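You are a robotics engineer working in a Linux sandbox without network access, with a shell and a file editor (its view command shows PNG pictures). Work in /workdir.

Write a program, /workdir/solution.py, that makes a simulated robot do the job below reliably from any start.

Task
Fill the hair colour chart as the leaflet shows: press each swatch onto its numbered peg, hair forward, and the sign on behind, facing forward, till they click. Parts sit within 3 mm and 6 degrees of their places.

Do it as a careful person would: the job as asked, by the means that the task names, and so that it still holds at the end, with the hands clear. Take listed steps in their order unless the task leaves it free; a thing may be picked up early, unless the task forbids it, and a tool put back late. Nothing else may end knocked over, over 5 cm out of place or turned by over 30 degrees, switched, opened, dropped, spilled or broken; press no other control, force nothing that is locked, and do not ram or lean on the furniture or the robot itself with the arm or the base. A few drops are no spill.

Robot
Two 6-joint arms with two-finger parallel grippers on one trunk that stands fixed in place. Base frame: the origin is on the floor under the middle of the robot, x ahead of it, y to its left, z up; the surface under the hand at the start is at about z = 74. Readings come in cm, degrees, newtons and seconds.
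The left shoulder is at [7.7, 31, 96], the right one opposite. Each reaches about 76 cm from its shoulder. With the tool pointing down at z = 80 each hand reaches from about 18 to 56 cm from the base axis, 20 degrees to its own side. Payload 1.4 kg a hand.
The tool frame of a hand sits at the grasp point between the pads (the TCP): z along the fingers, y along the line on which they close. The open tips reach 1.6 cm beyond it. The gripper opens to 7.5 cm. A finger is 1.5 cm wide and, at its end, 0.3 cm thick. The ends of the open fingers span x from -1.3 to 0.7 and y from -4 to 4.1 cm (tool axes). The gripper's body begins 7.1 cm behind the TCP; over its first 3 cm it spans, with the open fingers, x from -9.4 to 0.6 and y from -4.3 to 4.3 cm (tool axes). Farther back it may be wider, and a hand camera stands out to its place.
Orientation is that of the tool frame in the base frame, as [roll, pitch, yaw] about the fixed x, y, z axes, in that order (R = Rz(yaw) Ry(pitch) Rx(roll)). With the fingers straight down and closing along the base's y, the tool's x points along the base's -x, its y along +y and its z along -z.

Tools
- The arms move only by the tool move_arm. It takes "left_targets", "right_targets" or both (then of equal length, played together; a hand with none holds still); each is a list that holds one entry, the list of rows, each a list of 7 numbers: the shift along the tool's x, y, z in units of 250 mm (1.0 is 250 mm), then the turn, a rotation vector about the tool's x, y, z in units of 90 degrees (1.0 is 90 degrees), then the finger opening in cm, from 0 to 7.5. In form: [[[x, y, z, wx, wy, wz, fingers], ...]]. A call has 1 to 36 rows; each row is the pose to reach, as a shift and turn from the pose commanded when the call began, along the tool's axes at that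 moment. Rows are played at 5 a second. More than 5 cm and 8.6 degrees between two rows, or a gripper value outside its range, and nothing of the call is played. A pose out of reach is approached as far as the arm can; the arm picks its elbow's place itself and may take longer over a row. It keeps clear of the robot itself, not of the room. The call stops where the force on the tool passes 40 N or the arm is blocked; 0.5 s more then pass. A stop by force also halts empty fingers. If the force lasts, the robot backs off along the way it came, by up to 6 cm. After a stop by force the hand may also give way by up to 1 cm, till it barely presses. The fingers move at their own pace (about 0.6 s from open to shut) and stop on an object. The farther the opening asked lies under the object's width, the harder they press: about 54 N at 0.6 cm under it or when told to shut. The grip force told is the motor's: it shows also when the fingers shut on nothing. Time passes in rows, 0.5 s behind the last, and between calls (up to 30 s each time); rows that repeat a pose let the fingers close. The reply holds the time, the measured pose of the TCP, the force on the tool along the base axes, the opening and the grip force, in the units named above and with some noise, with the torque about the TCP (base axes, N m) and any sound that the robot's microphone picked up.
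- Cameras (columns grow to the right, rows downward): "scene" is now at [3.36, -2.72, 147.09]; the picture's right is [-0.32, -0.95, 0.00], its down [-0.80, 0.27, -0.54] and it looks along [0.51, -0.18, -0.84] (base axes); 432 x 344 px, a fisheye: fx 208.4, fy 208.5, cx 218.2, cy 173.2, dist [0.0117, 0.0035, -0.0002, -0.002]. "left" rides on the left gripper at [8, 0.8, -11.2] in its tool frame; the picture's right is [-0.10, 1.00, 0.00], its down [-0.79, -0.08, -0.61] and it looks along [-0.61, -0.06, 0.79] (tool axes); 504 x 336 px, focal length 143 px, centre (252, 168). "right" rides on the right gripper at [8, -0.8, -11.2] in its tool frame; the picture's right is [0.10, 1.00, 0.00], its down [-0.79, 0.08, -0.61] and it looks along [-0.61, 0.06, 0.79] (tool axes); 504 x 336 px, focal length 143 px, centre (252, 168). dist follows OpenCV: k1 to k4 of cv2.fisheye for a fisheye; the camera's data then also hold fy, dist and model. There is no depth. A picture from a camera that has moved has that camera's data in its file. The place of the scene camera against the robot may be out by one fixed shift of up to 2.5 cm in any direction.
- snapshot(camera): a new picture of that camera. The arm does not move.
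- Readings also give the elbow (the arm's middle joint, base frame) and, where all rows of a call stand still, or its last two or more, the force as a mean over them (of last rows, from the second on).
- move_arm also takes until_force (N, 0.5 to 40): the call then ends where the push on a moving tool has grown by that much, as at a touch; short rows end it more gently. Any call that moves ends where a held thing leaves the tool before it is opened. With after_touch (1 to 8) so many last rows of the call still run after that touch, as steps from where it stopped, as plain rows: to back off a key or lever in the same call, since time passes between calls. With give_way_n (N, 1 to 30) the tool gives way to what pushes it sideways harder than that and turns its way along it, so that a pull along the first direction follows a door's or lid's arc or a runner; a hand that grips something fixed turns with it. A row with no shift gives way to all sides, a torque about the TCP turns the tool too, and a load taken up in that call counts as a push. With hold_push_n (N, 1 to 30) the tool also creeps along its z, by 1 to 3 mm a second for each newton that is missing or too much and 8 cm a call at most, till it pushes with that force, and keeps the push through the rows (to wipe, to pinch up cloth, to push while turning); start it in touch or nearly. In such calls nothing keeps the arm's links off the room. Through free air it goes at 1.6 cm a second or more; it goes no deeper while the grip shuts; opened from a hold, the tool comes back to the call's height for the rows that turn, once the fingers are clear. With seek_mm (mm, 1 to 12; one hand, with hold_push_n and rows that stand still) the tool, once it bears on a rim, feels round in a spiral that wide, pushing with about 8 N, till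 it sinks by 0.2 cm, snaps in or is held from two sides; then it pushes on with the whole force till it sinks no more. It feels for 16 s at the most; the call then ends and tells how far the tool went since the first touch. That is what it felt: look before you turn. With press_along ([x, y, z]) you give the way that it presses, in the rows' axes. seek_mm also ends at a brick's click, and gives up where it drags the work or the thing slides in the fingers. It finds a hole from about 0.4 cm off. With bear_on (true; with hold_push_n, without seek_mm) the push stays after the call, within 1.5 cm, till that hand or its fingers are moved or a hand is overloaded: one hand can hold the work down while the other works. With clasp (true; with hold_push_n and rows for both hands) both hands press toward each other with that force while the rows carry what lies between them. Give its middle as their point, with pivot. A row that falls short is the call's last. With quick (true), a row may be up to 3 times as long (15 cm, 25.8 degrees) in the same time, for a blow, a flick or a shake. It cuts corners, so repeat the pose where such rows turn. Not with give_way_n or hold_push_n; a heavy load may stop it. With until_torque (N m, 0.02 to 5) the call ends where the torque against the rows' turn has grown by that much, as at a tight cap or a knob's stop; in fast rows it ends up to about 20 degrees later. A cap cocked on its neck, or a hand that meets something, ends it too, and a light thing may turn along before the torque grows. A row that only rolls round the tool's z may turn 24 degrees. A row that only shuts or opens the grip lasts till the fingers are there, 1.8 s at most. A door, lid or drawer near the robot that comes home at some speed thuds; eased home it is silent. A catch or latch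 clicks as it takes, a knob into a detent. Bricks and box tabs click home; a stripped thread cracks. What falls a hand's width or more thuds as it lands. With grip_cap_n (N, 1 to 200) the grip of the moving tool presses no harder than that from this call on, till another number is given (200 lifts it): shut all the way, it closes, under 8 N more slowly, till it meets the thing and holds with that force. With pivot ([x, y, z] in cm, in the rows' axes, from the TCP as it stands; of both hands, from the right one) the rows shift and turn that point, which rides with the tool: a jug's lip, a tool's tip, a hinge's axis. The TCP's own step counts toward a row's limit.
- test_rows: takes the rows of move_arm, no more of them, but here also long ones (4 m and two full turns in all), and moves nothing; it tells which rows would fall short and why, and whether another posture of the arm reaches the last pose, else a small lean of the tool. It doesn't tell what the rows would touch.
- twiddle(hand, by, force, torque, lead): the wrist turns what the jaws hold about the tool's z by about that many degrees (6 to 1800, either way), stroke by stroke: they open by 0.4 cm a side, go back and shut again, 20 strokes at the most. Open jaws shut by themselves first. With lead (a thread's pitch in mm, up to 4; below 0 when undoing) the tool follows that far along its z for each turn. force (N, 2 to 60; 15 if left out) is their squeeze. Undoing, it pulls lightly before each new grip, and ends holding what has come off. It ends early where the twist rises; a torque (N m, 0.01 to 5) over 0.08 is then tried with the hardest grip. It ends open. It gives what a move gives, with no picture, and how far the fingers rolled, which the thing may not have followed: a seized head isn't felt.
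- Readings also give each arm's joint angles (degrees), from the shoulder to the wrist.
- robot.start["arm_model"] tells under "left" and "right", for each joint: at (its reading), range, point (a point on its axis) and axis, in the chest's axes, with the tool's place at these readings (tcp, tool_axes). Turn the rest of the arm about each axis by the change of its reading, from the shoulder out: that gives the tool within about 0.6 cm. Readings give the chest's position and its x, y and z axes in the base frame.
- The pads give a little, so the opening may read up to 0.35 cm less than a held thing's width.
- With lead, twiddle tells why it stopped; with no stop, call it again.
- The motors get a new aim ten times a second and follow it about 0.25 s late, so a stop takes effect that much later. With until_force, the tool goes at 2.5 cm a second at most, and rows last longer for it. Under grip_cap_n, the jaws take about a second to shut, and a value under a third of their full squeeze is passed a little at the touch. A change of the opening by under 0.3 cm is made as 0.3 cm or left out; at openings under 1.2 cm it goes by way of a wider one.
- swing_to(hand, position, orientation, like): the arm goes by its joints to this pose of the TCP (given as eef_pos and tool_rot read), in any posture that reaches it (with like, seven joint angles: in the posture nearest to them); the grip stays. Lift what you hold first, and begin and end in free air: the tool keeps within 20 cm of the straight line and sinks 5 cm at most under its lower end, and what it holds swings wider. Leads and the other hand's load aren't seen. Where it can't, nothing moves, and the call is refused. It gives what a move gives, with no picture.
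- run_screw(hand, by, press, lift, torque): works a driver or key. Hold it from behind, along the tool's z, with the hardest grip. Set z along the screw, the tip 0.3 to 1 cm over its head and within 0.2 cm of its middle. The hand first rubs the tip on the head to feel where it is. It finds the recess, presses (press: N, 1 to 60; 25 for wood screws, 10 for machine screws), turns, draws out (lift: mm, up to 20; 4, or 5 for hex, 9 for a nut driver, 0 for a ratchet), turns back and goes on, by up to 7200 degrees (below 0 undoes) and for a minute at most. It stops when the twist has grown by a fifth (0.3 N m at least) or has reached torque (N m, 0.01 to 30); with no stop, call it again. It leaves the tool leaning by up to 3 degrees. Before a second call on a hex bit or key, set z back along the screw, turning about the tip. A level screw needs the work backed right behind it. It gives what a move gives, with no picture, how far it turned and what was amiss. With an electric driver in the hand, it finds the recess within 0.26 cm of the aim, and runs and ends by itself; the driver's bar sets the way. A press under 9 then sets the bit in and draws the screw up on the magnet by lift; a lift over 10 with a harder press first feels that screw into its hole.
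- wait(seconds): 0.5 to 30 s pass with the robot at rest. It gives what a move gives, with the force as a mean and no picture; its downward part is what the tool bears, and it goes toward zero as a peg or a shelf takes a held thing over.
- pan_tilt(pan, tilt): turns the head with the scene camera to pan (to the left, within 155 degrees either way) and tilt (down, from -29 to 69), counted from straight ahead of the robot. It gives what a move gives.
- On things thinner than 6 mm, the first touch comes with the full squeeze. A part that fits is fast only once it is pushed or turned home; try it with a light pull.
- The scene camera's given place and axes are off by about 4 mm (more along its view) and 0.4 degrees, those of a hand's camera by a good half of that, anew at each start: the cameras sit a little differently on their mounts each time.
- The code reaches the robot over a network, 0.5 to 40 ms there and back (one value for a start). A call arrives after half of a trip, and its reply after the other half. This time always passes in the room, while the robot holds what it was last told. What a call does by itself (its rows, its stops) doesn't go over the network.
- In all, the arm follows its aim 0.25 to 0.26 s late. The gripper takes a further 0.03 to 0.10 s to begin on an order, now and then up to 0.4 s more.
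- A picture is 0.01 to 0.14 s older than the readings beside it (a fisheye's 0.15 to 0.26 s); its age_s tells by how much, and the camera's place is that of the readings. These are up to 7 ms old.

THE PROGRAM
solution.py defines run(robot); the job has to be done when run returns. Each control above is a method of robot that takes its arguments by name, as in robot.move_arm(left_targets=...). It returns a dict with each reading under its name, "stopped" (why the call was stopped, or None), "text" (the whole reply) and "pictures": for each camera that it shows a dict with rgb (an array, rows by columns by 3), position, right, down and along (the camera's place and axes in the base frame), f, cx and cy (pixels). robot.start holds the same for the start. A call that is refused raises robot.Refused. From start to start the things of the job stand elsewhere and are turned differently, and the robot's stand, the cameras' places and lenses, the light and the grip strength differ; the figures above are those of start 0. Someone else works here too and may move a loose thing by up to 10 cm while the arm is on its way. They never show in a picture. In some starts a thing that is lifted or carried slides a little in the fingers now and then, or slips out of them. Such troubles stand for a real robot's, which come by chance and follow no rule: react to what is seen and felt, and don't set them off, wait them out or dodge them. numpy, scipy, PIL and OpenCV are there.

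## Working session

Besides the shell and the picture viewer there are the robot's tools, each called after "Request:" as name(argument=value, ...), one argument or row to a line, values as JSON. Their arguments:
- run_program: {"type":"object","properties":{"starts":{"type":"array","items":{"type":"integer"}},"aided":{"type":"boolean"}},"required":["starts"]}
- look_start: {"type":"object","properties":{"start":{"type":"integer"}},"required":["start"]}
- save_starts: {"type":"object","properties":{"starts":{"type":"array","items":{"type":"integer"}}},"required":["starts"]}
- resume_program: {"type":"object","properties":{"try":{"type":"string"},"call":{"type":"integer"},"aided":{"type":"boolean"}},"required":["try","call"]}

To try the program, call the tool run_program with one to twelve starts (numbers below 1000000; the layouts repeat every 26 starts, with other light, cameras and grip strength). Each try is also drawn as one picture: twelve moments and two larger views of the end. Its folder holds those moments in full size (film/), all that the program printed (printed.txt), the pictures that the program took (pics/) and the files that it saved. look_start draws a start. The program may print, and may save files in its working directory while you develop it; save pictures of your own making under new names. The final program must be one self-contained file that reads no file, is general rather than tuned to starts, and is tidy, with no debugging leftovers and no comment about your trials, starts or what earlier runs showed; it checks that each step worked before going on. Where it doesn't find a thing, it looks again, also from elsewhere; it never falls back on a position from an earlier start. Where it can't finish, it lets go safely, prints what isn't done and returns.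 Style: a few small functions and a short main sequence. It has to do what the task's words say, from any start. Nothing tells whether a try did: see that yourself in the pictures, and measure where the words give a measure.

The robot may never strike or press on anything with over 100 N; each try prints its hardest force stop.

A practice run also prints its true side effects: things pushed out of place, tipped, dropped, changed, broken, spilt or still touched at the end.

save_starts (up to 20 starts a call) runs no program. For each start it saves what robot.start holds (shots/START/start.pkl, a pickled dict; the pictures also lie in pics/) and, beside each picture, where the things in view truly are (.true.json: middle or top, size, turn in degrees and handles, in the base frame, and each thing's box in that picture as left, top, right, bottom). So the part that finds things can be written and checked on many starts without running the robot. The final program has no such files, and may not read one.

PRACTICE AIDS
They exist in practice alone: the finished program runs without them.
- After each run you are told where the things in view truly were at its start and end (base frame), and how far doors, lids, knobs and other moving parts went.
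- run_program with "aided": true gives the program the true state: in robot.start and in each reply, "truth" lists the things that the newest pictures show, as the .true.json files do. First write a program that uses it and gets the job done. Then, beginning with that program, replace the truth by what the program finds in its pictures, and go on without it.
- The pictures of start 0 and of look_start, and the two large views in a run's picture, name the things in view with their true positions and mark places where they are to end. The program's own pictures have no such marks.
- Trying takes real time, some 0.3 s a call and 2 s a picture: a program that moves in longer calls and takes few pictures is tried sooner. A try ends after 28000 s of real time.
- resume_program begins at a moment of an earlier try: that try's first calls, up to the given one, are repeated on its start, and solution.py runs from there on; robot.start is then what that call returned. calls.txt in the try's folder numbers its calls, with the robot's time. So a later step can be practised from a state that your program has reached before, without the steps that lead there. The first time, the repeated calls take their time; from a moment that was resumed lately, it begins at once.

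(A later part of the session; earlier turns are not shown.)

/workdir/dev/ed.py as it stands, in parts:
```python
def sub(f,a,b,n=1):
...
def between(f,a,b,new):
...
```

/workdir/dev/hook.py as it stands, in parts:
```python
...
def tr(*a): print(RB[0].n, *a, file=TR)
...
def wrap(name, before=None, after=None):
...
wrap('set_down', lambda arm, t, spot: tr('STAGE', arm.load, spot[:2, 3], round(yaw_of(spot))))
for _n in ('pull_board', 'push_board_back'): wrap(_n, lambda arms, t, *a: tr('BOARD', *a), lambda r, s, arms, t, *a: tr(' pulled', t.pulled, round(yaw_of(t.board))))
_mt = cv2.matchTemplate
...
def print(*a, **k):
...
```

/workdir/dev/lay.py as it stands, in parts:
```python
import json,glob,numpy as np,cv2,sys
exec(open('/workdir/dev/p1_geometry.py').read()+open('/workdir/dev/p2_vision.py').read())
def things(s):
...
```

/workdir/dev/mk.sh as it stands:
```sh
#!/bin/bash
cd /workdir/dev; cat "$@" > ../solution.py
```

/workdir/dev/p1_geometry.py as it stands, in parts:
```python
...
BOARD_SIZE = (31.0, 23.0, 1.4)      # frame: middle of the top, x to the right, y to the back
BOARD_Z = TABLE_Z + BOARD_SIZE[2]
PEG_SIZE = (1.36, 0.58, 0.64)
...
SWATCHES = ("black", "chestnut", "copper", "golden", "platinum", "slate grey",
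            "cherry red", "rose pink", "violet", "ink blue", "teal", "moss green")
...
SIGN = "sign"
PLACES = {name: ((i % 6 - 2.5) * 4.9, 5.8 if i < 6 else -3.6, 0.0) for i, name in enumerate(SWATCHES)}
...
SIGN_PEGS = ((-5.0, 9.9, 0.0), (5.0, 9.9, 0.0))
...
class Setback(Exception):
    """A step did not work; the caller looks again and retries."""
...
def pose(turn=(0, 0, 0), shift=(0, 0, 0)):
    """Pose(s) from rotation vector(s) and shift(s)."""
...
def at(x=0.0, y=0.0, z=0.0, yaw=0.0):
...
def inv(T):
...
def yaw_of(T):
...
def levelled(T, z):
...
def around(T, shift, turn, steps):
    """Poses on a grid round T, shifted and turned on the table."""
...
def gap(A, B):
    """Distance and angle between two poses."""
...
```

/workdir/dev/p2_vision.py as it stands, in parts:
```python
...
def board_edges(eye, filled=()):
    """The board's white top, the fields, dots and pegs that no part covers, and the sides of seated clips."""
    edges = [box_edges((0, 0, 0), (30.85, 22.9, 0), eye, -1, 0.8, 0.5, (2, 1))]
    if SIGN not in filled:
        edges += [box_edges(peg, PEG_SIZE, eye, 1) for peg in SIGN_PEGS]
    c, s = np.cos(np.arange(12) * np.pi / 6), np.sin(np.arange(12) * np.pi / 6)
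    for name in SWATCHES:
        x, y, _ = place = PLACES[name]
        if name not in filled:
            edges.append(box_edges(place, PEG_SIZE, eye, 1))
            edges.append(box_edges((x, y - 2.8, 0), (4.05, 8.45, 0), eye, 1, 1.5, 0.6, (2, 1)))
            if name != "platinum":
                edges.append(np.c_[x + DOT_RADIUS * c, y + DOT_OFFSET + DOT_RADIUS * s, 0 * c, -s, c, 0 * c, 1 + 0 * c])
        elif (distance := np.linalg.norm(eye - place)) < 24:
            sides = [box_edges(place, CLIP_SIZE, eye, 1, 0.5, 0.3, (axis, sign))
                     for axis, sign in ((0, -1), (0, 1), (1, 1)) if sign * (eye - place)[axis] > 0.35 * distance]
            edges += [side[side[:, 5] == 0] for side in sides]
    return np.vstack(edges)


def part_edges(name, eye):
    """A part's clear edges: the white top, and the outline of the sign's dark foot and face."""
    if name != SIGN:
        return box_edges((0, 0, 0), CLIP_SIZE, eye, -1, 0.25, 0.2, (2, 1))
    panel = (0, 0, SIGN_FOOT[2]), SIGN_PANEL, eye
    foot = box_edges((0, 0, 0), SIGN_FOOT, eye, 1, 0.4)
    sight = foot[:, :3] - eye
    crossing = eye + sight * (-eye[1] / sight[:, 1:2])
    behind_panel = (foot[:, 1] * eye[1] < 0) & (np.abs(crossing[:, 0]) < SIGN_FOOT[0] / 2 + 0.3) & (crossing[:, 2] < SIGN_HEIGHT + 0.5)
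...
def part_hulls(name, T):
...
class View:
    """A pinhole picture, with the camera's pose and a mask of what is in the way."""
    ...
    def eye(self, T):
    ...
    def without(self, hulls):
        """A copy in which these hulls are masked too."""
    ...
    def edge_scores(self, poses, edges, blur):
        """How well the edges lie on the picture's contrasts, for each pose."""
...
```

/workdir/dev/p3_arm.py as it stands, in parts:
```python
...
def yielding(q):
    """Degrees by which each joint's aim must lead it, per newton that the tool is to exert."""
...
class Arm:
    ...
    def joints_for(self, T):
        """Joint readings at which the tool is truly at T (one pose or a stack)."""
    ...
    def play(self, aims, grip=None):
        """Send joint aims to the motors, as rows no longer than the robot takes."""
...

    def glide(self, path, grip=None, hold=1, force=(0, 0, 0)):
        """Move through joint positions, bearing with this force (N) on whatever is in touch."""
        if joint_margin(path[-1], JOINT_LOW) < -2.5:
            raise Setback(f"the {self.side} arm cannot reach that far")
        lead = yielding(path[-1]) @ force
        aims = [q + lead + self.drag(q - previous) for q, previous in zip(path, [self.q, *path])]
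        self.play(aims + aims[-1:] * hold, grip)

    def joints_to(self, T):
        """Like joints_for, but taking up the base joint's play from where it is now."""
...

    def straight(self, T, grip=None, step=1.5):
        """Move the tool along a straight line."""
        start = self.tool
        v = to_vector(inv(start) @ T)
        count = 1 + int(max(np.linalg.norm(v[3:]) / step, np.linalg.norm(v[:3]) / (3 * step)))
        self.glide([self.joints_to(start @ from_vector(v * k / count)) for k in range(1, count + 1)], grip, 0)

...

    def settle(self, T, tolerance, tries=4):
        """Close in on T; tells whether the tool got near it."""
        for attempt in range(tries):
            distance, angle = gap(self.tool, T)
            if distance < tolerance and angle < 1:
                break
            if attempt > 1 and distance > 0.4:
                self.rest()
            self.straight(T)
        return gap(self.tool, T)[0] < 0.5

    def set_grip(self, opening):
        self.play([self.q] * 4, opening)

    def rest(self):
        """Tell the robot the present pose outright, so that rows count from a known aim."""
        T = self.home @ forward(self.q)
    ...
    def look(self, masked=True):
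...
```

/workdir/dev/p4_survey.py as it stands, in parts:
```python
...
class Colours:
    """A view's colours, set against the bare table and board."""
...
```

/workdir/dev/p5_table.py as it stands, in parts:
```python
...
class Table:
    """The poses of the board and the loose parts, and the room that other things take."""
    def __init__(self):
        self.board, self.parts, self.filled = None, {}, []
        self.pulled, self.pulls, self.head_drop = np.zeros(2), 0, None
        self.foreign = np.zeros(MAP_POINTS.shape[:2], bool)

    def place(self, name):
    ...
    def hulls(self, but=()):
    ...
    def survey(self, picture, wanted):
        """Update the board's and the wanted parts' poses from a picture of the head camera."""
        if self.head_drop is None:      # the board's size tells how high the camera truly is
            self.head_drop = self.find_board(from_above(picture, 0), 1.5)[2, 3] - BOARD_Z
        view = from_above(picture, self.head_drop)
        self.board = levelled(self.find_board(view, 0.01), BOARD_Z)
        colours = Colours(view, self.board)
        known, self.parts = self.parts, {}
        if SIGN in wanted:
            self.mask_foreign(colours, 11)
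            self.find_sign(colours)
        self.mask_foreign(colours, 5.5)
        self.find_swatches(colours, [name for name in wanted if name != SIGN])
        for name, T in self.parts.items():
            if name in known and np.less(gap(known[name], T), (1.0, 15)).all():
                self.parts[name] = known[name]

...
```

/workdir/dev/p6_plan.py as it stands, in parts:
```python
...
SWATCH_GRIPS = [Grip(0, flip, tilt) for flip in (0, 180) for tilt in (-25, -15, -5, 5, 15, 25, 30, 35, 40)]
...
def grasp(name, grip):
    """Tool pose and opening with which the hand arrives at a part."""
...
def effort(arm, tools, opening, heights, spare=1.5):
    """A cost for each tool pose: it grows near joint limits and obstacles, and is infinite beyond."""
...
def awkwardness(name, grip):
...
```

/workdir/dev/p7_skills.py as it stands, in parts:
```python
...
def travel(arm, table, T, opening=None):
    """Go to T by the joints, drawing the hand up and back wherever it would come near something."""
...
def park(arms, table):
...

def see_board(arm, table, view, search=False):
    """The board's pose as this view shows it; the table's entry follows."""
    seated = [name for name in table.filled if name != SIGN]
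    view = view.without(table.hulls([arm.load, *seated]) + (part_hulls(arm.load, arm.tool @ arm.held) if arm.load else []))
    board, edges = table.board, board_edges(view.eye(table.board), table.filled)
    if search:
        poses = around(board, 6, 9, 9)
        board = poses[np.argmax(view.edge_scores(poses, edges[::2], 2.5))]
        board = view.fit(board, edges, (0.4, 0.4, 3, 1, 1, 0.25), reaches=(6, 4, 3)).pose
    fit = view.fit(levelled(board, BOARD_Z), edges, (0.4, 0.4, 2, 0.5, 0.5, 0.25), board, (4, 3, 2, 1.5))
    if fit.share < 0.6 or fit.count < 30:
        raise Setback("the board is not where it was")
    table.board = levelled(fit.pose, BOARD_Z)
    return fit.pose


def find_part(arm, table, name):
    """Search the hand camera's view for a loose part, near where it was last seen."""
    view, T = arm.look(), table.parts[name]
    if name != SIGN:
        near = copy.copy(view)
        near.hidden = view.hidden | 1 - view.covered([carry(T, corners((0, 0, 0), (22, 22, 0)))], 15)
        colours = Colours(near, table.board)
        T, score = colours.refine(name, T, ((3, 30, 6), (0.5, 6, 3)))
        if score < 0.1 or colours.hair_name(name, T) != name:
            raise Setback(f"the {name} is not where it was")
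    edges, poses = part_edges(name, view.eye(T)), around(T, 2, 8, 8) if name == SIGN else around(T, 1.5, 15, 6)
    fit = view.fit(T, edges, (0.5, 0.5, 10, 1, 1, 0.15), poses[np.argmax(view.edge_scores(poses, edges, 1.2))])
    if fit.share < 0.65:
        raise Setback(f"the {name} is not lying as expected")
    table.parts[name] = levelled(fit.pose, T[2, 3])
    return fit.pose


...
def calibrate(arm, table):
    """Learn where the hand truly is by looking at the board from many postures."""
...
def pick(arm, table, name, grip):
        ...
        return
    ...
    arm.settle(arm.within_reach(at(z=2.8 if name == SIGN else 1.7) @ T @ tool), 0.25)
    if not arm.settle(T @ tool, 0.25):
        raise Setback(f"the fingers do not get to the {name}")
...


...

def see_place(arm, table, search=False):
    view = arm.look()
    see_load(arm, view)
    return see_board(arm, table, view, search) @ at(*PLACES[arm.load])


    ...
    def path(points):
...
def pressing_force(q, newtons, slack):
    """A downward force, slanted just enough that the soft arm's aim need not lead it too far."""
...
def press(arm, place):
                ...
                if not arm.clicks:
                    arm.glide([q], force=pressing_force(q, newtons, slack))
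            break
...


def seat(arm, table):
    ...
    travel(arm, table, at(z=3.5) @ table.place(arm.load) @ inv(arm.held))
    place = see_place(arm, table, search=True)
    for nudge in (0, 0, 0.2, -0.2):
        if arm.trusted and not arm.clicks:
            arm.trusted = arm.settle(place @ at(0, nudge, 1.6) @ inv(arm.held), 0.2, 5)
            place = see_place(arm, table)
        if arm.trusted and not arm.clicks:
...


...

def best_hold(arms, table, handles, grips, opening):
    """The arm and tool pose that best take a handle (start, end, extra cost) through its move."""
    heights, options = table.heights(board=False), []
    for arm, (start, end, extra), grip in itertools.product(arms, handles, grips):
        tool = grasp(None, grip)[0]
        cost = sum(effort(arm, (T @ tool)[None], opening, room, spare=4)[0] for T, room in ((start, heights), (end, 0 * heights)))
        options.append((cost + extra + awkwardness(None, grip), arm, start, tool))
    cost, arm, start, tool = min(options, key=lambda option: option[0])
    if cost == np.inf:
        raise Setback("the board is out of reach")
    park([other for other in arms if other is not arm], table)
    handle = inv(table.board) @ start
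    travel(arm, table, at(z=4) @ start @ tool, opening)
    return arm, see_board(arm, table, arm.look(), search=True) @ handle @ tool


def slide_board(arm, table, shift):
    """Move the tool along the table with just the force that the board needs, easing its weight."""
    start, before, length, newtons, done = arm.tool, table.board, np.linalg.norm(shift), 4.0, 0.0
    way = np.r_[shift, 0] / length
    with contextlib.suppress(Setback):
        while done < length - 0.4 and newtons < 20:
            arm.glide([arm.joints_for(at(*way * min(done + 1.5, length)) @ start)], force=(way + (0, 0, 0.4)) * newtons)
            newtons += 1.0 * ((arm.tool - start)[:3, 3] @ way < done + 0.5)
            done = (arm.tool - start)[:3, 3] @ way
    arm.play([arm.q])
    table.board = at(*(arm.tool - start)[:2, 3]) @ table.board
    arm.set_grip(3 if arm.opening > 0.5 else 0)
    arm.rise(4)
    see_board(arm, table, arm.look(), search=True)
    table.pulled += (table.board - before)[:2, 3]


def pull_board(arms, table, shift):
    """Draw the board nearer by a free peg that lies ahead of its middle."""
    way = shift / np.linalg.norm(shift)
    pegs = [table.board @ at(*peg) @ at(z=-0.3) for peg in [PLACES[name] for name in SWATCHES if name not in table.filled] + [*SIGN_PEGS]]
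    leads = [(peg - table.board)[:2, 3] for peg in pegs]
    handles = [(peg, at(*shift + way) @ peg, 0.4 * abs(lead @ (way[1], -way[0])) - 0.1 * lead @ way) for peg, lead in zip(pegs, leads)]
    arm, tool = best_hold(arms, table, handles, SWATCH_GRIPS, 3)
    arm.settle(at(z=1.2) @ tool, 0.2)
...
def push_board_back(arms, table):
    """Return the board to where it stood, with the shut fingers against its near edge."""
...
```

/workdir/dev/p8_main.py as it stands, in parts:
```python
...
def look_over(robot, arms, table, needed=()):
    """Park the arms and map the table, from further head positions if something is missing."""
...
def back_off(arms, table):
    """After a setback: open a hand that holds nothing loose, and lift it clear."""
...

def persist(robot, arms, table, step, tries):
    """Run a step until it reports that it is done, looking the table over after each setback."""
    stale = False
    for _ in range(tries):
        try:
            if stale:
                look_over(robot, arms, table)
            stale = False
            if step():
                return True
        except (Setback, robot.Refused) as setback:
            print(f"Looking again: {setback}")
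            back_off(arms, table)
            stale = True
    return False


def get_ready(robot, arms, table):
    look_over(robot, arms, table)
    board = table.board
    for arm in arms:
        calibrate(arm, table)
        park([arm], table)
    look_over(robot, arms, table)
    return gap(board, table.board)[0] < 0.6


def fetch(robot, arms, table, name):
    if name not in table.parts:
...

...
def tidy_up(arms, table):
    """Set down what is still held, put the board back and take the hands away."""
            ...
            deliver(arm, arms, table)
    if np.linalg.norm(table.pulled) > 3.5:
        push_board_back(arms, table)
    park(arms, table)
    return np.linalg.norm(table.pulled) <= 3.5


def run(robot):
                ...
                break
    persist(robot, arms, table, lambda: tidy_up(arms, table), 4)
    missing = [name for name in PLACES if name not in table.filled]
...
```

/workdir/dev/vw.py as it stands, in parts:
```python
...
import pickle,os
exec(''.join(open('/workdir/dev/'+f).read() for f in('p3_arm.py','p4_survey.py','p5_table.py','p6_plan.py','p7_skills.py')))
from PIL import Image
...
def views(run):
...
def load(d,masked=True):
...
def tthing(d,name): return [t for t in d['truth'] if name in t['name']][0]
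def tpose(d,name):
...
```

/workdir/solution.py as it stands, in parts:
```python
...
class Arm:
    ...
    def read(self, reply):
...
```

```bash
cd /workdir/dev; python3 - <<'EOF'
from ed import *
f='p2_vision.py'
sub(f,'''            edges += [side[side[:, 5] == 0] for side in sides]
    return np.vstack(edges)
''','''            edges += [side[side[:, 5] == 0] for side in sides]
    return unhidden(np.vstack(edges), eye, [PLACES[name][:2] for name in filled if name != SIGN])


def unhidden(edges, eye, swatches):
    """The edge samples that no seated swatch hides from the eye."""
    for height, front in ((0.5, -6.4), (1.0, -5.8), (1.5, -4.5), (1.75, -0.9)):
        rise = (height - edges[:, 2:3]) / (eye[2] - edges[:, 2:3])
        x, y = ((edges[:, :2] + rise * (eye[:2] - edges[:, :2]))[:, None] - np.reshape(swatches, (-1, 2))).T
        edges = edges[(rise[:, 0] < 0) | ~((np.abs(x) < 1.35) & (y > front) & (y < 0.95)).any(0)]
    return edges
''')
f='p3_arm.py'
sub(f,'''    def glide(self, path, grip=None, hold=1, force=(0, 0, 0)):
        """Move through joint positions, bearing with this force (N) on whatever is in touch."""''','''    def glide(self, path, grip=None, hold=1, lead=0.0):
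        """Move through joint positions; with a lead, the motors bear on whatever is in touch."""''')
sub(f,'''        lead = yielding(path[-1]) @ force
''','')
sub(f,'def straight(self, T, grip=None, step=1.5):','def straight(self, T, grip=None, lead=0.0):')
sub(f,'np.linalg.norm(v[3:]) / step, np.linalg.norm(v[:3]) / (3 * step)','np.linalg.norm(v[3:]) / 1.5, np.linalg.norm(v[:3]) / 4.5')
sub(f,'for k in range(1, count + 1)], grip, 0)','for k in range(1, count + 1)], grip, 0, lead)')
between(f,'    def settle','    def set_grip','''    def settle(self, T, tolerance, tries=4):
        """Close in on T, urging on the joints that stick; returns the distance left."""
        lead = np.zeros(6)
        for attempt in range(tries):
            distance, angle = gap(self.tool, T)
            if distance < tolerance and angle < 1:
                break
            if attempt == 2 and distance > 0.4:
                self.rest()
            step = self.joints_to(T) - self.q
            self.straight(T, lead=lead)
            left = self.joints_to(T) - self.q
            lead = np.where(left * step > 0, lead + np.clip(0.7 * left, -0.5, 0.5), 0)
        return gap(self.tool, T)[0]

''')
f='p7_skills.py'
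sub(f,'if not arm.settle(T @ tool, 0.25):','if arm.settle(T @ tool, 0.25) > 0.55:')
sub(f,'arm.trusted = arm.settle(place @ at(0, nudge, 1.6) @ inv(arm.held), 0.2, 5)','arm.trusted = arm.settle(place @ at(0, nudge, 1.6) @ inv(arm.held), 0.2) < 1.2')
sub(f,'arm.glide([q], force=pressing_force(q, newtons, slack))','arm.glide([q], lead=yielding(q) @ pressing_force(q, newtons, slack))')
between(f,'def see_board','def find_part','''def see_board(arm, table, view):
    """The board's pose as this view shows it; the table's entry follows."""
    seated = [name for name in table.filled if name != SIGN]
    view = view.without(table.hulls([arm.load, *seated]) + (part_hulls(arm.load, arm.tool @ arm.held) if arm.load else []))
    edges, poses = board_edges(view.eye(table.board), table.filled), around(table.board, 0.9, 2, 3)
    start = poses[np.argmax(view.edge_scores(poses, edges, 1.5))]
    fit = view.fit(table.board, edges, (0.4, 0.4, 2, 0.5, 0.5, 0.25), start, (4, 3, 2, 1.5))
    if fit.share < 0.55 or fit.count < 30:
        raise Setback("the board is not where it was")
    table.board = levelled(fit.pose, BOARD_Z)
    return fit.pose


''')
sub(f,'def see_place(arm, table, search=False):','def see_place(arm, table):')
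sub(f,'see_board(arm, table, view, search) @','see_board(arm, table, view) @')
sub(f,'place = see_place(arm, table, search=True)','place = see_place(arm, table)')
between(f,'def best_hold',None,'''def best_hold(arms, table, handles, grips, opening):
    """Bring a hand over the best of the handles (start, end, extra cost); returns it and its pose in the board's frame."""
    heights, options = table.heights(board=False), []
    for arm, (start, end, extra), grip in itertools.product(arms, handles, grips):
        tool = grasp(None, grip)[0]
        cost = sum(effort(arm, (T @ tool)[None], opening, room, spare=4)[0] for T, room in ((start, heights), (end, 0 * heights)))
        options.append((cost + extra + awkwardness(None, grip), arm, start @ tool))
    cost, arm, tool = min(options, key=lambda option: option[0])
    if cost == np.inf:
        raise Setback("the board is out of reach")
    park([other for other in arms if other is not arm], table)
    travel(arm, table, at(z=4) @ tool, opening)
    return arm, inv(table.board) @ tool


def slide_board(arm, table, way, length):
    """Move the tool along the table with just the force that the board needs, easing its weight."""
    start, newtons, done, table.stale = arm.tool, 4.0, 0.0, True
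    with contextlib.suppress(Setback):
        while done < length - 0.4 and newtons < 18:
            q = arm.joints_for(at(*way * min(done + 1.5, length)) @ start)
            arm.glide([q], lead=yielding(q) @ np.r_[way, 0.4] * newtons)
            before, done = done, (arm.tool - start)[:2, 3] @ way
            newtons += 1.0 * (done < before + 0.5)
    arm.play([arm.q])
    table.board = at(*way * done) @ table.board


def pull_board(arms, table, shift):
    """Draw the board nearer by a free peg that lies ahead of its middle."""
    way = shift / np.linalg.norm(shift)
    pegs = [table.board @ at(*peg) @ at(z=-0.3) for peg in [PLACES[name] for name in SWATCHES if name not in table.filled] + [*SIGN_PEGS]]
    leads = [(peg - table.board)[:2, 3] for peg in pegs]
    handles = [(peg, at(*shift + way) @ peg, 0.4 * abs(lead @ (way[1], -way[0])) - 0.1 * lead @ way) for peg, lead in zip(pegs, leads)]
    arm, hold = best_hold(arms, table, handles, SWATCH_GRIPS, 3)
    tool = see_board(arm, table, arm.look()) @ hold
    arm.settle(at(z=1.2) @ tool, 0.2)
    arm.settle(tool, 0.15, 2)
    arm.set_grip(0)
    if abs(arm.opening - PEG_SIZE[0]) > 0.3:
        raise Setback("the fingers missed the peg")
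    slide_board(arm, table, way, np.linalg.norm(shift) + 1.5)
    arm.set_grip(3)
    arm.rise(4)


def walk_board_back(arms, table):
    """One push towards where the board stood, near a corner: turning it takes less force than sliding it."""
    home = inv(table.board) @ table.home
    turn, facing = yaw_of(home), round(np.degrees(np.arctan2(home[1, 3], home[0, 3])) / 90)
    depth, width = BOARD_SIZE[:2][::(-1) ** abs(facing)]
    edge = table.board @ at(yaw=90 * facing) @ at(-depth / 2 - 0.5, np.copysign(width / 2 - 2, -turn), -BOARD_SIZE[2])
    way, length = edge[:2, 0], min(5.5 + abs(turn) / 3, 8)
    grips = [grip._replace(lean=lean) for grip in SWATCH_GRIPS if abs(grip.tilt) < 20 for lean in (-12, 0, 12)]
    arm, hold = best_hold(arms, table, [(edge, edge @ at(length), 0)], grips, 0)
    tool = at(*-1.2 * way) @ table.board @ hold
    arm.straight(at(z=2) @ tool)
    arm.settle(tool, 0.2, 2)
    slide_board(arm, table, way, length)
    arm.straight(at(*-way, 4) @ arm.tool)
''')
f='p5_table.py'
sub(f,'''        self.board, self.parts, self.filled = None, {}, []
        self.pulled, self.pulls, self.head_drop = np.zeros(2), 0, None
''','''        self.board, self.parts, self.filled = None, {}, []
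        self.home, self.pulls = None, 0         # where the board stood at first, and how often it was drawn nearer
        self.head_drop, self.stale = None, True
''')
sub(f,'''        colours = Colours(view, self.board)
        known''','''        self.home, self.stale = self.board if self.home is None else self.home, False
        colours = Colours(view, self.board)
        known''')
f='p8_main.py'
between(f,'def persist','def fetch','''def persist(robot, arms, table, step, tries):
    """Run a step until it reports that it is done, looking the table over after each setback."""
    for _ in range(tries):
        try:
            if table.stale:
                look_over(robot, arms, table)
            if step():
                return True
        except (Setback, robot.Refused) as setback:
            print(f"Looking again: {setback}")
            back_off(arms, table)
            table.stale = True
    return False


def get_ready(robot, arms, table):
    """Calibrate both arms; it only counts if the board stayed put meanwhile."""
    board = table.board
    for arm in arms:
        calibrate(arm, table)
        park([arm], table)
    look_over(robot, arms, table)
    return gap(board, table.board)[0] < 0.6


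''')
sub(f,'''    if np.linalg.norm(table.pulled) > 3.5:
        push_board_back(arms, table)
    park(arms, table)
    return np.linalg.norm(table.pulled) <= 3.5
''','''    astray = gap(table.board, table.home)[0] > 4
    walk_board_back(arms, table) if astray else park(arms, table)
    return not astray
''')
sub(f,'lambda: tidy_up(arms, table), 4)','lambda: tidy_up(arms, table), 8)')
sub('hook.py',"for _n in ('pull_board', 'push_board_back'): wrap(_n, lambda arms, t, *a: tr('BOARD', *a), lambda r, s, arms, t, *a: tr(' pulled', t.pulled, round(yaw_of(t.board))))",
"for _n in ('pull_board', 'walk_board_back'): wrap(_n, lambda arms, t, *a: tr('BOARD pulled', (t.board - t.home)[:2, 3].round(1), round(yaw_of(inv(t.home) @ t.board)), *a))")
EOF
cat > t10.py <<'EOF'
from vw import *
A=[]
for run in sys.argv[1:]:
  for d in views(run):
    if d['by']!='see_place' or len(d['filled'])<6: continue
    t=tthing(d,d['load'])
    if t['tilt']>4 or gap(d['board'],tpose(d,'board'))[0]>2: continue
    tb=Table(); tb.board,tb.parts,tb.filled=d['board'],d['parts'],d['filled']; v=load(d); P=d['tool']@d['held']; name=d['load']
    true=(inv(tpose(d,'board')@at(*PLACES[name]))@tpose(d,name))[:3,3]
    class Am: load=name; tool=d['tool']; held=d['held']
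    F=[]; of=View.fit; View.fit=lambda s,*a,**k:(F.append(of(s,*a,**k)),F[-1])[1]
    try: see_board(Am,tb,v)
    except Setback: pass
    View.fit=of; f=F[-1]; e=(inv(f.pose@at(*PLACES[name]))@P)[:3,3]-true; A.append([name==SIGN,f.share,f.count,*e])
    if f.share<.7 or np.abs(e[:2]).max()>.3: print(run,d['n'],name,round(f.share,2),f.count,e)
A=np.array(A)
for sg in(0,1):
    B=A[A[:,0]==sg]; print(sg,len(B),'share',np.percentile(B[:,1],[0,10,50]),'count',np.percentile(B[:,2],[0,10,50]),'bias',B[:,3:].mean(0),'rms',np.sqrt((B[:,3:]**2).mean(0)))
EOF
python3 t10.py 019_start{0,1,2,3,4,5}; for s in 0 5; do awk '/SEAT sign/{f=1} f' ../runs/019_start$s/trace.txt | grep -E 'place|DROP|PRESS' | cut -c1-130 | head -8; done
```

```text
0 75 share [0.89 0.93 0.99] count [ 85.   98.8 197. ] bias [-0.04 -0.    0.04] rms [0.05 0.11 0.12]
1 22 share [0.8  0.9  0.96] count [56.  60.4 74. ] bias [ 0.04 -0.05 -0.03] rms [0.11 0.07 0.12]
632  place share 0.68/50 [-1.    0.07  0.23 -4.44  0.34  2.61] true[ 0.08  0.24  3.2  -0.  ] tilt 0
639  place share 0.83/79 [ 1.33  0.27 -0.32 -0.18 -0.18  2.13] true[ 4.7  -0.21  2.3  -0.  ] tilt 1
642  DROP False calls 3 [-0.84  0.08  0.02 -0.04 -0.31  0.65]
651  place share 0.87/61 [ 0.78 -0.39  0.16 -0.17  0.28  1.02] true[ 4.69  0.2   1.2  -0.  ] tilt 1
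654  DROP False calls 3 [-0.57 -0.11  0.01  0.05 -0.17  0.68]
660  place share 0.78/61 [ 0.39 -0.11 -0.11 -0.05  0.29  1.34] true[ 4.81  0.28  1.5  -0.  ] tilt 1
663  DROP False calls 3 [-0.2  -0.13  0.07  0.02 -0.11  0.6 ]
668  place share 0.83/77 [ 0.03  0.97  0.11  0.01 -0.26  1.44] true[ 4.9  -0.25  1.7   1.  ] tilt 1
654  place share 0.74/63 [-1.47  0.45 -0.42  4.3   0.03  2.78] true[-0.2  -0.05  3.2  -0.  ] tilt 0
658  place share 0.82/73 [ 0.9  -0.61  0.63  0.27 -0.13  1.73] true[-4.52 -0.18  1.9  -0.  ] tilt 1
661  DROP False calls 3 [-0.08  0.1   0.11 -0.12 -0.02  0.57]
669  place share 0.79/63 [ 0.34 -0.16 -0.11  0.25  0.2   1.33] true[-4.57  0.22  1.4  -0.  ] tilt 1
672  DROP False calls 3 [-0.29  0.4   0.07 -0.2  -0.17  0.63]
676  place share 0.76/55 [ 0.09  1.32 -0.12  0.11  0.27  1.19] true[-4.68  0.31  1.4  -0.  ] tilt 0
679  DROP False calls 3 [-0.15  0.18  0.14 -0.09 -0.11  0.55]
683  place share 0.80/66 [ 0.11 -1.5   0.21 -0.07 -0.17  1.59] true[-4.93 -0.13  1.8  -0.  ] tilt 1
```

```bash
cd /workdir/dev; sed -i 's/fit.share < 0.55 or fit.count < 30/fit.share < 0.6 or fit.count < 30/' p7_skills.py; ./mk.sh p[1-8]_*.py hook.py; python3 -c "import ast;ast.parse(open('../solution.py').read())"; grep -n 'force=\|pulled\|search' p[1-8]_*.py | grep -v refine
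```

```text
p4_survey.py:101:        """The likeliest pose near T and its likeness; each search is a shift, a turn and a number of steps."""
p4_survey.py:102:        for search in searches:
p4_survey.py:103:            poses = around(T, *search)
```

Request:
run_program(
  starts=[0,1,2,3,6,8],
  aided=true,
)

```text
start 0: the program ran to its end; ended at 1275 s after 837 calls; force stops 0; side effects: none; picture: runs/020_start0/film.png
truly, at the start (base frame, cm): colour chart board middle [49.4, -6.2, 75.1], turned 15.0 degrees; rose pink hair swatch middle [45.7, 15.9, 74.9], turned -103.0 degrees; copper hair swatch middle [50.9, 22.2, 74.9], turned -86.0 degrees; teal hair swatch middle [47.9, 31.5, 74.9], turned -97.0 degrees; platinum hair swatch middle [58.0, 14.1, 74.9], turned -108.0 degrees; cherry red hair swatch middle [67.3, 17.4, 74.9], turned -98.0 degrees; black hair swatch middle [57.7, 34.0, 74.9], turned 21.0 degrees; moss green hair swatch middle [42.1, -26.5, 74.9], turned -58.0 degrees; golden hair swatch middle [52.0, -30.0, 74.9], turned -102.0 degrees; violet hair swatch middle [44.7, -38.5, 74.9], turned -165.0 degrees; chestnut hair swatch middle [66.0, -26.3, 74.9], turned -56.0 degrees; ink blue hair swatch middle [61.4, -34.0, 74.9], turned -101.0 degrees; slate grey hair swatch middle [52.9, -39.9, 74.9], turned -13.0 degrees; hair colour sign middle [74.6, -33.9, 77.4], turned -99.0 degrees
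truly, at the end (base frame, cm): colour chart board middle [44.3, -9.3, 75.1], turned 15.0 degrees; rose pink hair swatch middle [38.9, -17.4, 76.3], turned 14.0 degrees; copper hair swatch middle [41.2, -7.0, 76.3], turned 14.0 degrees; teal hair swatch middle [53.1, -13.5, 76.3], turned 15.0 degrees; platinum hair swatch middle [50.7, -4.5, 76.3], turned 15.0 degrees; cherry red hair swatch middle [34.1, -18.6, 76.3], turned 14.0 degrees; black hair swatch middle [31.7, -9.5, 76.3], turned 15.0 degrees; moss green hair swatch middle [57.8, -12.3, 76.3], turned 15.0 degrees; golden hair swatch middle [45.9, -5.7, 76.3], turned 14.0 degrees; violet hair swatch middle [43.6, -16.1, 76.3], turned 15.0 degrees; chestnut hair swatch middle [36.4, -8.3, 76.3], turned 14.0 degrees; ink blue hair swatch middle [48.4, -14.8, 76.3], turned 16.0 degrees; slate grey hair swatch middle [55.4, -3.2, 76.3], turned 15.0 degrees; hair colour sign middle [41.7, 0.3, 78.8], turned 15.0 degrees
The chart is complete.

start 1: the program ran to its end; ended at 829 s after 592 calls; force stops 0; side effects: none; picture: runs/020_start1/film.png
truly, at the start (base frame, cm): colour chart board middle [53.0, -5.5, 75.1], turned -87.0 degrees; rose pink hair swatch middle [43.7, 17.1, 74.9], turned -77.0 degrees; copper hair swatch middle [47.5, 22.6, 74.9], turned -89.0 degrees; teal hair swatch middle [37.9, 27.6, 74.9], turned -78.0 degrees; platinum hair swatch middle [54.7, 14.3, 74.9], turned -93.0 degrees; cherry red hair swatch middle [66.4, 17.9, 74.9], turned -67.0 degrees; black hair swatch middle [58.2, 26.1, 74.9], turned -3.0 degrees; moss green hair swatch middle [46.5, -26.1, 74.9], turned -97.0 degrees; golden hair swatch middle [36.5, -25.7, 74.9], turned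 -101.0 degrees; violet hair swatch middle [35.9, -34.6, 74.9], turned 177.0 degrees; chestnut hair swatch middle [58.5, -26.3, 74.9], turned -89.0 degrees; ink blue hair swatch middle [53.9, -33.8, 74.9], turned -61.0 degrees; slate grey hair swatch middle [53.7, -44.6, 74.9], turned -64.0 degrees; hair colour sign middle [67.5, -32.0, 77.4], turned -107.0 degrees
truly, at the end (base frame, cm): colour chart board middle [50.7, -6.5, 75.1], turned -91.0 degrees; rose pink hair swatch middle [44.5, 0.9, 76.3], turned -91.0 degrees; copper hair swatch middle [53.7, -4.1, 76.3], turned -92.0 degrees; teal hair swatch middle [44.1, -13.6, 76.3], turned -93.0 degrees; platinum hair swatch middle [53.5, -13.9, 76.3], turned -92.0 degrees; cherry red hair swatch middle [44.6, 5.8, 76.3], turned -90.0 degrees; black hair swatch middle [54.0, 5.6, 76.3], turned -90.0 degrees; moss green hair swatch middle [44.0, -18.6, 76.3], turned -92.0 degrees; golden hair swatch middle [53.6, -9.0, 76.3], turned -92.0 degrees; violet hair swatch middle [44.3, -3.9, 76.3], turned -92.0 degrees; chestnut hair swatch middle [53.9, 0.8, 76.3], turned -91.0 degrees; ink blue hair swatch middle [44.2, -8.8, 76.3], turned -91.0 degrees; slate grey hair swatch middle [53.4, -18.8, 76.3], turned -91.0 degrees; hair colour sign middle [60.6, -6.7, 78.8], turned -91.0 degrees
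The chart is complete.

start 2: the program ran to its end; ended at 970 s after 677 calls; force stops 0; side effects: none; picture: runs/020_start2/film.png
truly, at the start (base frame, cm): colour chart board middle [50.9, -0.9, 75.1], turned -90.0 degrees; rose pink hair swatch middle [39.4, 21.1, 74.9], turned -21.0 degrees; copper hair swatch middle [44.8, 28.4, 74.9], turned -92.0 degrees; teal hair swatch middle [41.6, 36.6, 74.9], turned -91.0 degrees; platinum hair swatch middle [52.6, 20.5, 74.9], turned 82.0 degrees; cherry red hair swatch middle [58.9, 26.4, 74.9], turned 92.0 degrees; black hair swatch middle [59.3, 37.2, 74.9], turned -68.0 degrees; moss green hair swatch middle [39.1, -21.0, 74.9], turned -101.0 degrees; golden hair swatch middle [41.2, -27.1, 74.9], turned -99.0 degrees; violet hair swatch middle [47.1, -38.9, 74.9], turned -64.0 degrees; chestnut hair swatch middle [59.9, -20.0, 74.9], turned -83.0 degrees; ink blue hair swatch middle [63.0, -28.3, 74.9], turned -107.0 degrees; slate grey hair swatch middle [52.2, -28.2, 74.9], turned -70.0 degrees; hair colour sign middle [79.1, -22.3, 77.4], turned -76.0 degrees
truly, at the end (base frame, cm): colour chart board middle [49.3, 1.2, 75.1], turned -85.0 degrees; rose pink hair swatch middle [42.3, 8.0, 76.3], turned -85.0 degrees; copper hair swatch middle [52.1, 3.9, 76.3], turned -85.0 degrees; teal hair swatch middle [43.5, -6.6, 76.3], turned -86.0 degrees; platinum hair swatch middle [52.9, -5.9, 76.3], turned -84.0 degrees; cherry red hair swatch middle [41.9, 13.0, 76.3], turned -87.0 degrees; black hair swatch middle [51.3, 13.7, 76.3], turned -85.0 degrees; moss green hair swatch middle [43.9, -11.5, 76.3], turned -86.0 degrees; golden hair swatch middle [52.5, -1.0,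 76.3], turned -86.0 degrees; violet hair swatch middle [42.7, 3.1, 76.3], turned -84.0 degrees; chestnut hair swatch middle [51.7, 8.7, 76.3], turned -85.0 degrees; ink blue hair swatch middle [43.1, -1.7, 76.3], turned -86.0 degrees; slate grey hair swatch middle [53.3, -10.7, 76.3], turned -86.0 degrees; hair colour sign middle [59.2, 2.0, 78.8], turned -85.0 degrees
The chart is complete.

start 3: the program ran to its end; ended at 1408 s after 920 calls; force stops 0; side effects: none; picture: runs/020_start3/film.png
truly, at the start (base frame, cm): colour chart board middle [49.2, -1.1, 75.1], turned -9.0 degrees; rose pink hair swatch middle [44.7, 21.1, 74.9], turned -112.0 degrees; copper hair swatch middle [33.4, 20.4, 74.9], turned -116.0 degrees; teal hair swatch middle [41.0, 29.2, 74.9], turned -45.0 degrees; platinum hair swatch middle [54.9, 17.3, 74.9], turned -76.0 degrees; cherry red hair swatch middle [66.1, 23.9, 74.9], turned -72.0 degrees; black hair swatch middle [66.0, 35.5, 74.9], turned -124.0 degrees; moss green hair swatch middle [45.8, -20.0, 74.9], turned -52.0 degrees; golden hair swatch middle [42.4, -28.6, 74.9], turned -104.0 degrees; violet hair swatch middle [44.0, -35.4, 74.9], turned -76.0 degrees; chestnut hair swatch middle [62.4, -21.6, 74.9], turned -92.0 degrees; ink blue hair swatch middle [58.2, -29.0, 74.9], turned 79.0 degrees; slate grey hair swatch middle [58.5, -38.2, 74.9], turned 59.0 degrees; hair colour sign middle [71.7, -20.6, 77.4], turned -107.0 degrees
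truly, at the end (base frame, cm): colour chart board middle [47.4, 1.9, 75.1], turned -7.0 degrees; rose pink hair swatch middle [39.4, -3.6, 76.3], turned -6.0 degrees; copper hair swatch middle [45.4, 5.1, 76.3], turned -7.0 degrees; teal hair swatch middle [53.9, -5.5, 76.3], turned -7.0 degrees; platinum hair swatch middle [55.0, 3.9, 76.3], turned -8.0 degrees; cherry red hair swatch middle [34.4, -2.9, 76.3], turned -8.0 degrees; black hair swatch middle [35.7, 6.4, 76.3], turned -7.0 degrees; moss green hair swatch middle [58.7, -6.1, 76.3], turned -8.0 degrees; golden hair swatch middle [50.3, 4.5, 76.3], turned -7.0 degrees; violet hair swatch middle [44.2, -4.2, 76.3], turned -7.0 degrees; chestnut hair swatch middle [40.5, 5.7, 76.3], turned -8.0 degrees; ink blue hair swatch middle [49.1, -4.8, 76.3], turned -6.0 degrees; slate grey hair swatch middle [59.9, 3.2, 76.3], turned -8.0 degrees; hair colour sign middle [48.6, 11.7, 78.8], turned -7.0 degrees
The chart is complete.

start 6: the program ran to its end; ended at 997 s after 662 calls; force stops 0; side effects: none; picture: runs/020_start6/film.png
truly, at the start (base frame, cm): colour chart board middle [48.6, 0.4, 75.1], turned -91.0 degrees; rose pink hair swatch middle [37.3, 20.5, 74.9], turned -82.0 degrees; copper hair swatch middle [39.6, 26.8, 74.9], turned -79.0 degrees; teal hair swatch middle [44.2, 36.3, 74.9], turned -110.0 degrees; platinum hair swatch middle [55.9, 20.1, 74.9], turned -98.0 degrees; cherry red hair swatch middle [53.5, 26.5, 74.9], turned -66.0 degrees; black hair swatch middle [57.4, 34.6, 74.9], turned 42.0 degrees; moss green hair swatch middle [41.7, -21.0, 74.9], turned -96.0 degrees; golden hair swatch middle [43.0, -27.3, 74.9], turned -115.0 degrees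; violet hair swatch middle [35.5, -36.4, 74.9], turned -59.0 degrees; chestnut hair swatch middle [59.1, -21.3, 74.9], turned -120.0 degrees; ink blue hair swatch middle [54.7, -28.7, 74.9], turned -92.0 degrees; slate grey hair swatch middle [65.3, -35.5, 74.9], turned -84.0 degrees; hair colour sign middle [73.2, -19.7, 77.4], turned -61.0 degrees
truly, at the end (base frame, cm): colour chart board middle [45.8, 1.8, 75.1], turned -97.0 degrees; rose pink hair swatch middle [40.3, 9.8, 76.3], turned -96.0 degrees; copper hair swatch middle [49.1, 3.8, 76.3], turned -95.0 degrees; teal hair swatch middle [38.6, -4.8, 76.3], turned -97.0 degrees; platinum hair swatch middle [47.9, -5.9, 76.3], turned -96.0 degrees; cherry red hair swatch middle [40.9, 14.7, 76.3], turned -96.0 degrees; black hair swatch middle [50.2, 13.6, 76.3], turned -96.0 degrees; moss green hair swatch middle [38.0, -9.7, 76.3], turned -96.0 degrees; golden hair swatch middle [48.5, -1.0, 76.3], turned -97.0 degrees; violet hair swatch middle [39.7, 4.9, 76.3], turned -96.0 degrees; chestnut hair swatch middle [49.6, 8.6, 76.3], turned -95.0 degrees; ink blue hair swatch middle [39.2, 0.1, 76.3], turned -97.0 degrees; slate grey hair swatch middle [47.4, -10.7, 76.3], turned -97.0 degrees; hair colour sign middle [55.7, 0.6, 78.8], turned -97.0 degrees
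The chart is complete.

start 8: the program ran to its end; ended at 965 s after 669 calls; force stops 0; side effects: none; picture: runs/020_start8/film.png
truly, at the start (base frame, cm): colour chart board middle [52.5, -5.3, 75.1], turned -90.0 degrees; rose pink hair swatch middle [33.6, 10.0, 74.9], turned -82.0 degrees; copper hair swatch middle [39.1, 22.5, 74.9], turned -112.0 degrees; teal hair swatch middle [45.6, 35.1, 74.9], turned -174.0 degrees; platinum hair swatch middle [59.8, 16.3, 74.9], turned -102.0 degrees; cherry red hair swatch middle [53.4, 23.7, 74.9], turned -109.0 degrees; black hair swatch middle [55.4, 34.8, 74.9], turned -96.0 degrees; moss green hair swatch middle [42.3, -24.7, 74.9], turned -95.0 degrees; golden hair swatch middle [37.3, -31.4, 74.9], turned -76.0 degrees; violet hair swatch middle [42.5, -40.2, 74.9], turned -50.0 degrees; chestnut hair swatch middle [56.0, -27.4, 74.9], turned -110.0 degrees; ink blue hair swatch middle [54.8, -34.1, 74.9], turned -71.0 degrees; slate grey hair swatch middle [69.8, -36.8, 74.9], turned 110.0 degrees; hair colour sign middle [67.6, -24.1, 77.4], turned -96.0 degrees
truly, at the end (base frame, cm): colour chart board middle [52.0, -7.7, 75.1], turned -84.0 degrees; rose pink hair swatch middle [44.9, -1.0, 76.3], turned -84.0 degrees; copper hair swatch middle [54.8, -5.0, 76.3], turned -85.0 degrees; teal hair swatch middle [46.4, -15.7, 76.3], turned -84.0 degrees; platinum hair swatch middle [55.7, -14.7, 76.3], turned -86.0 degrees; cherry red hair swatch middle [44.5, 3.9, 76.3], turned -85.0 degrees; black hair swatch middle [53.8, 4.8, 76.3], turned -85.0 degrees; moss green hair swatch middle [46.8, -20.5, 76.3], turned -84.0 degrees; golden hair swatch middle [55.3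, -9.9, 76.3], turned -84.0 degrees; violet hair swatch middle [45.4, -6.0, 76.3], turned -84.0 degrees; chestnut hair swatch middle [54.3, -0.1, 76.3], turned -85.0 degrees; ink blue hair swatch middle [45.9, -10.8, 76.3], turned -84.0 degrees; slate grey hair swatch middle [56.2, -19.7, 76.3], turned -84.0 degrees; hair colour sign middle [61.9, -6.7, 78.8], turned -84.0 degrees
The chart is complete.
```

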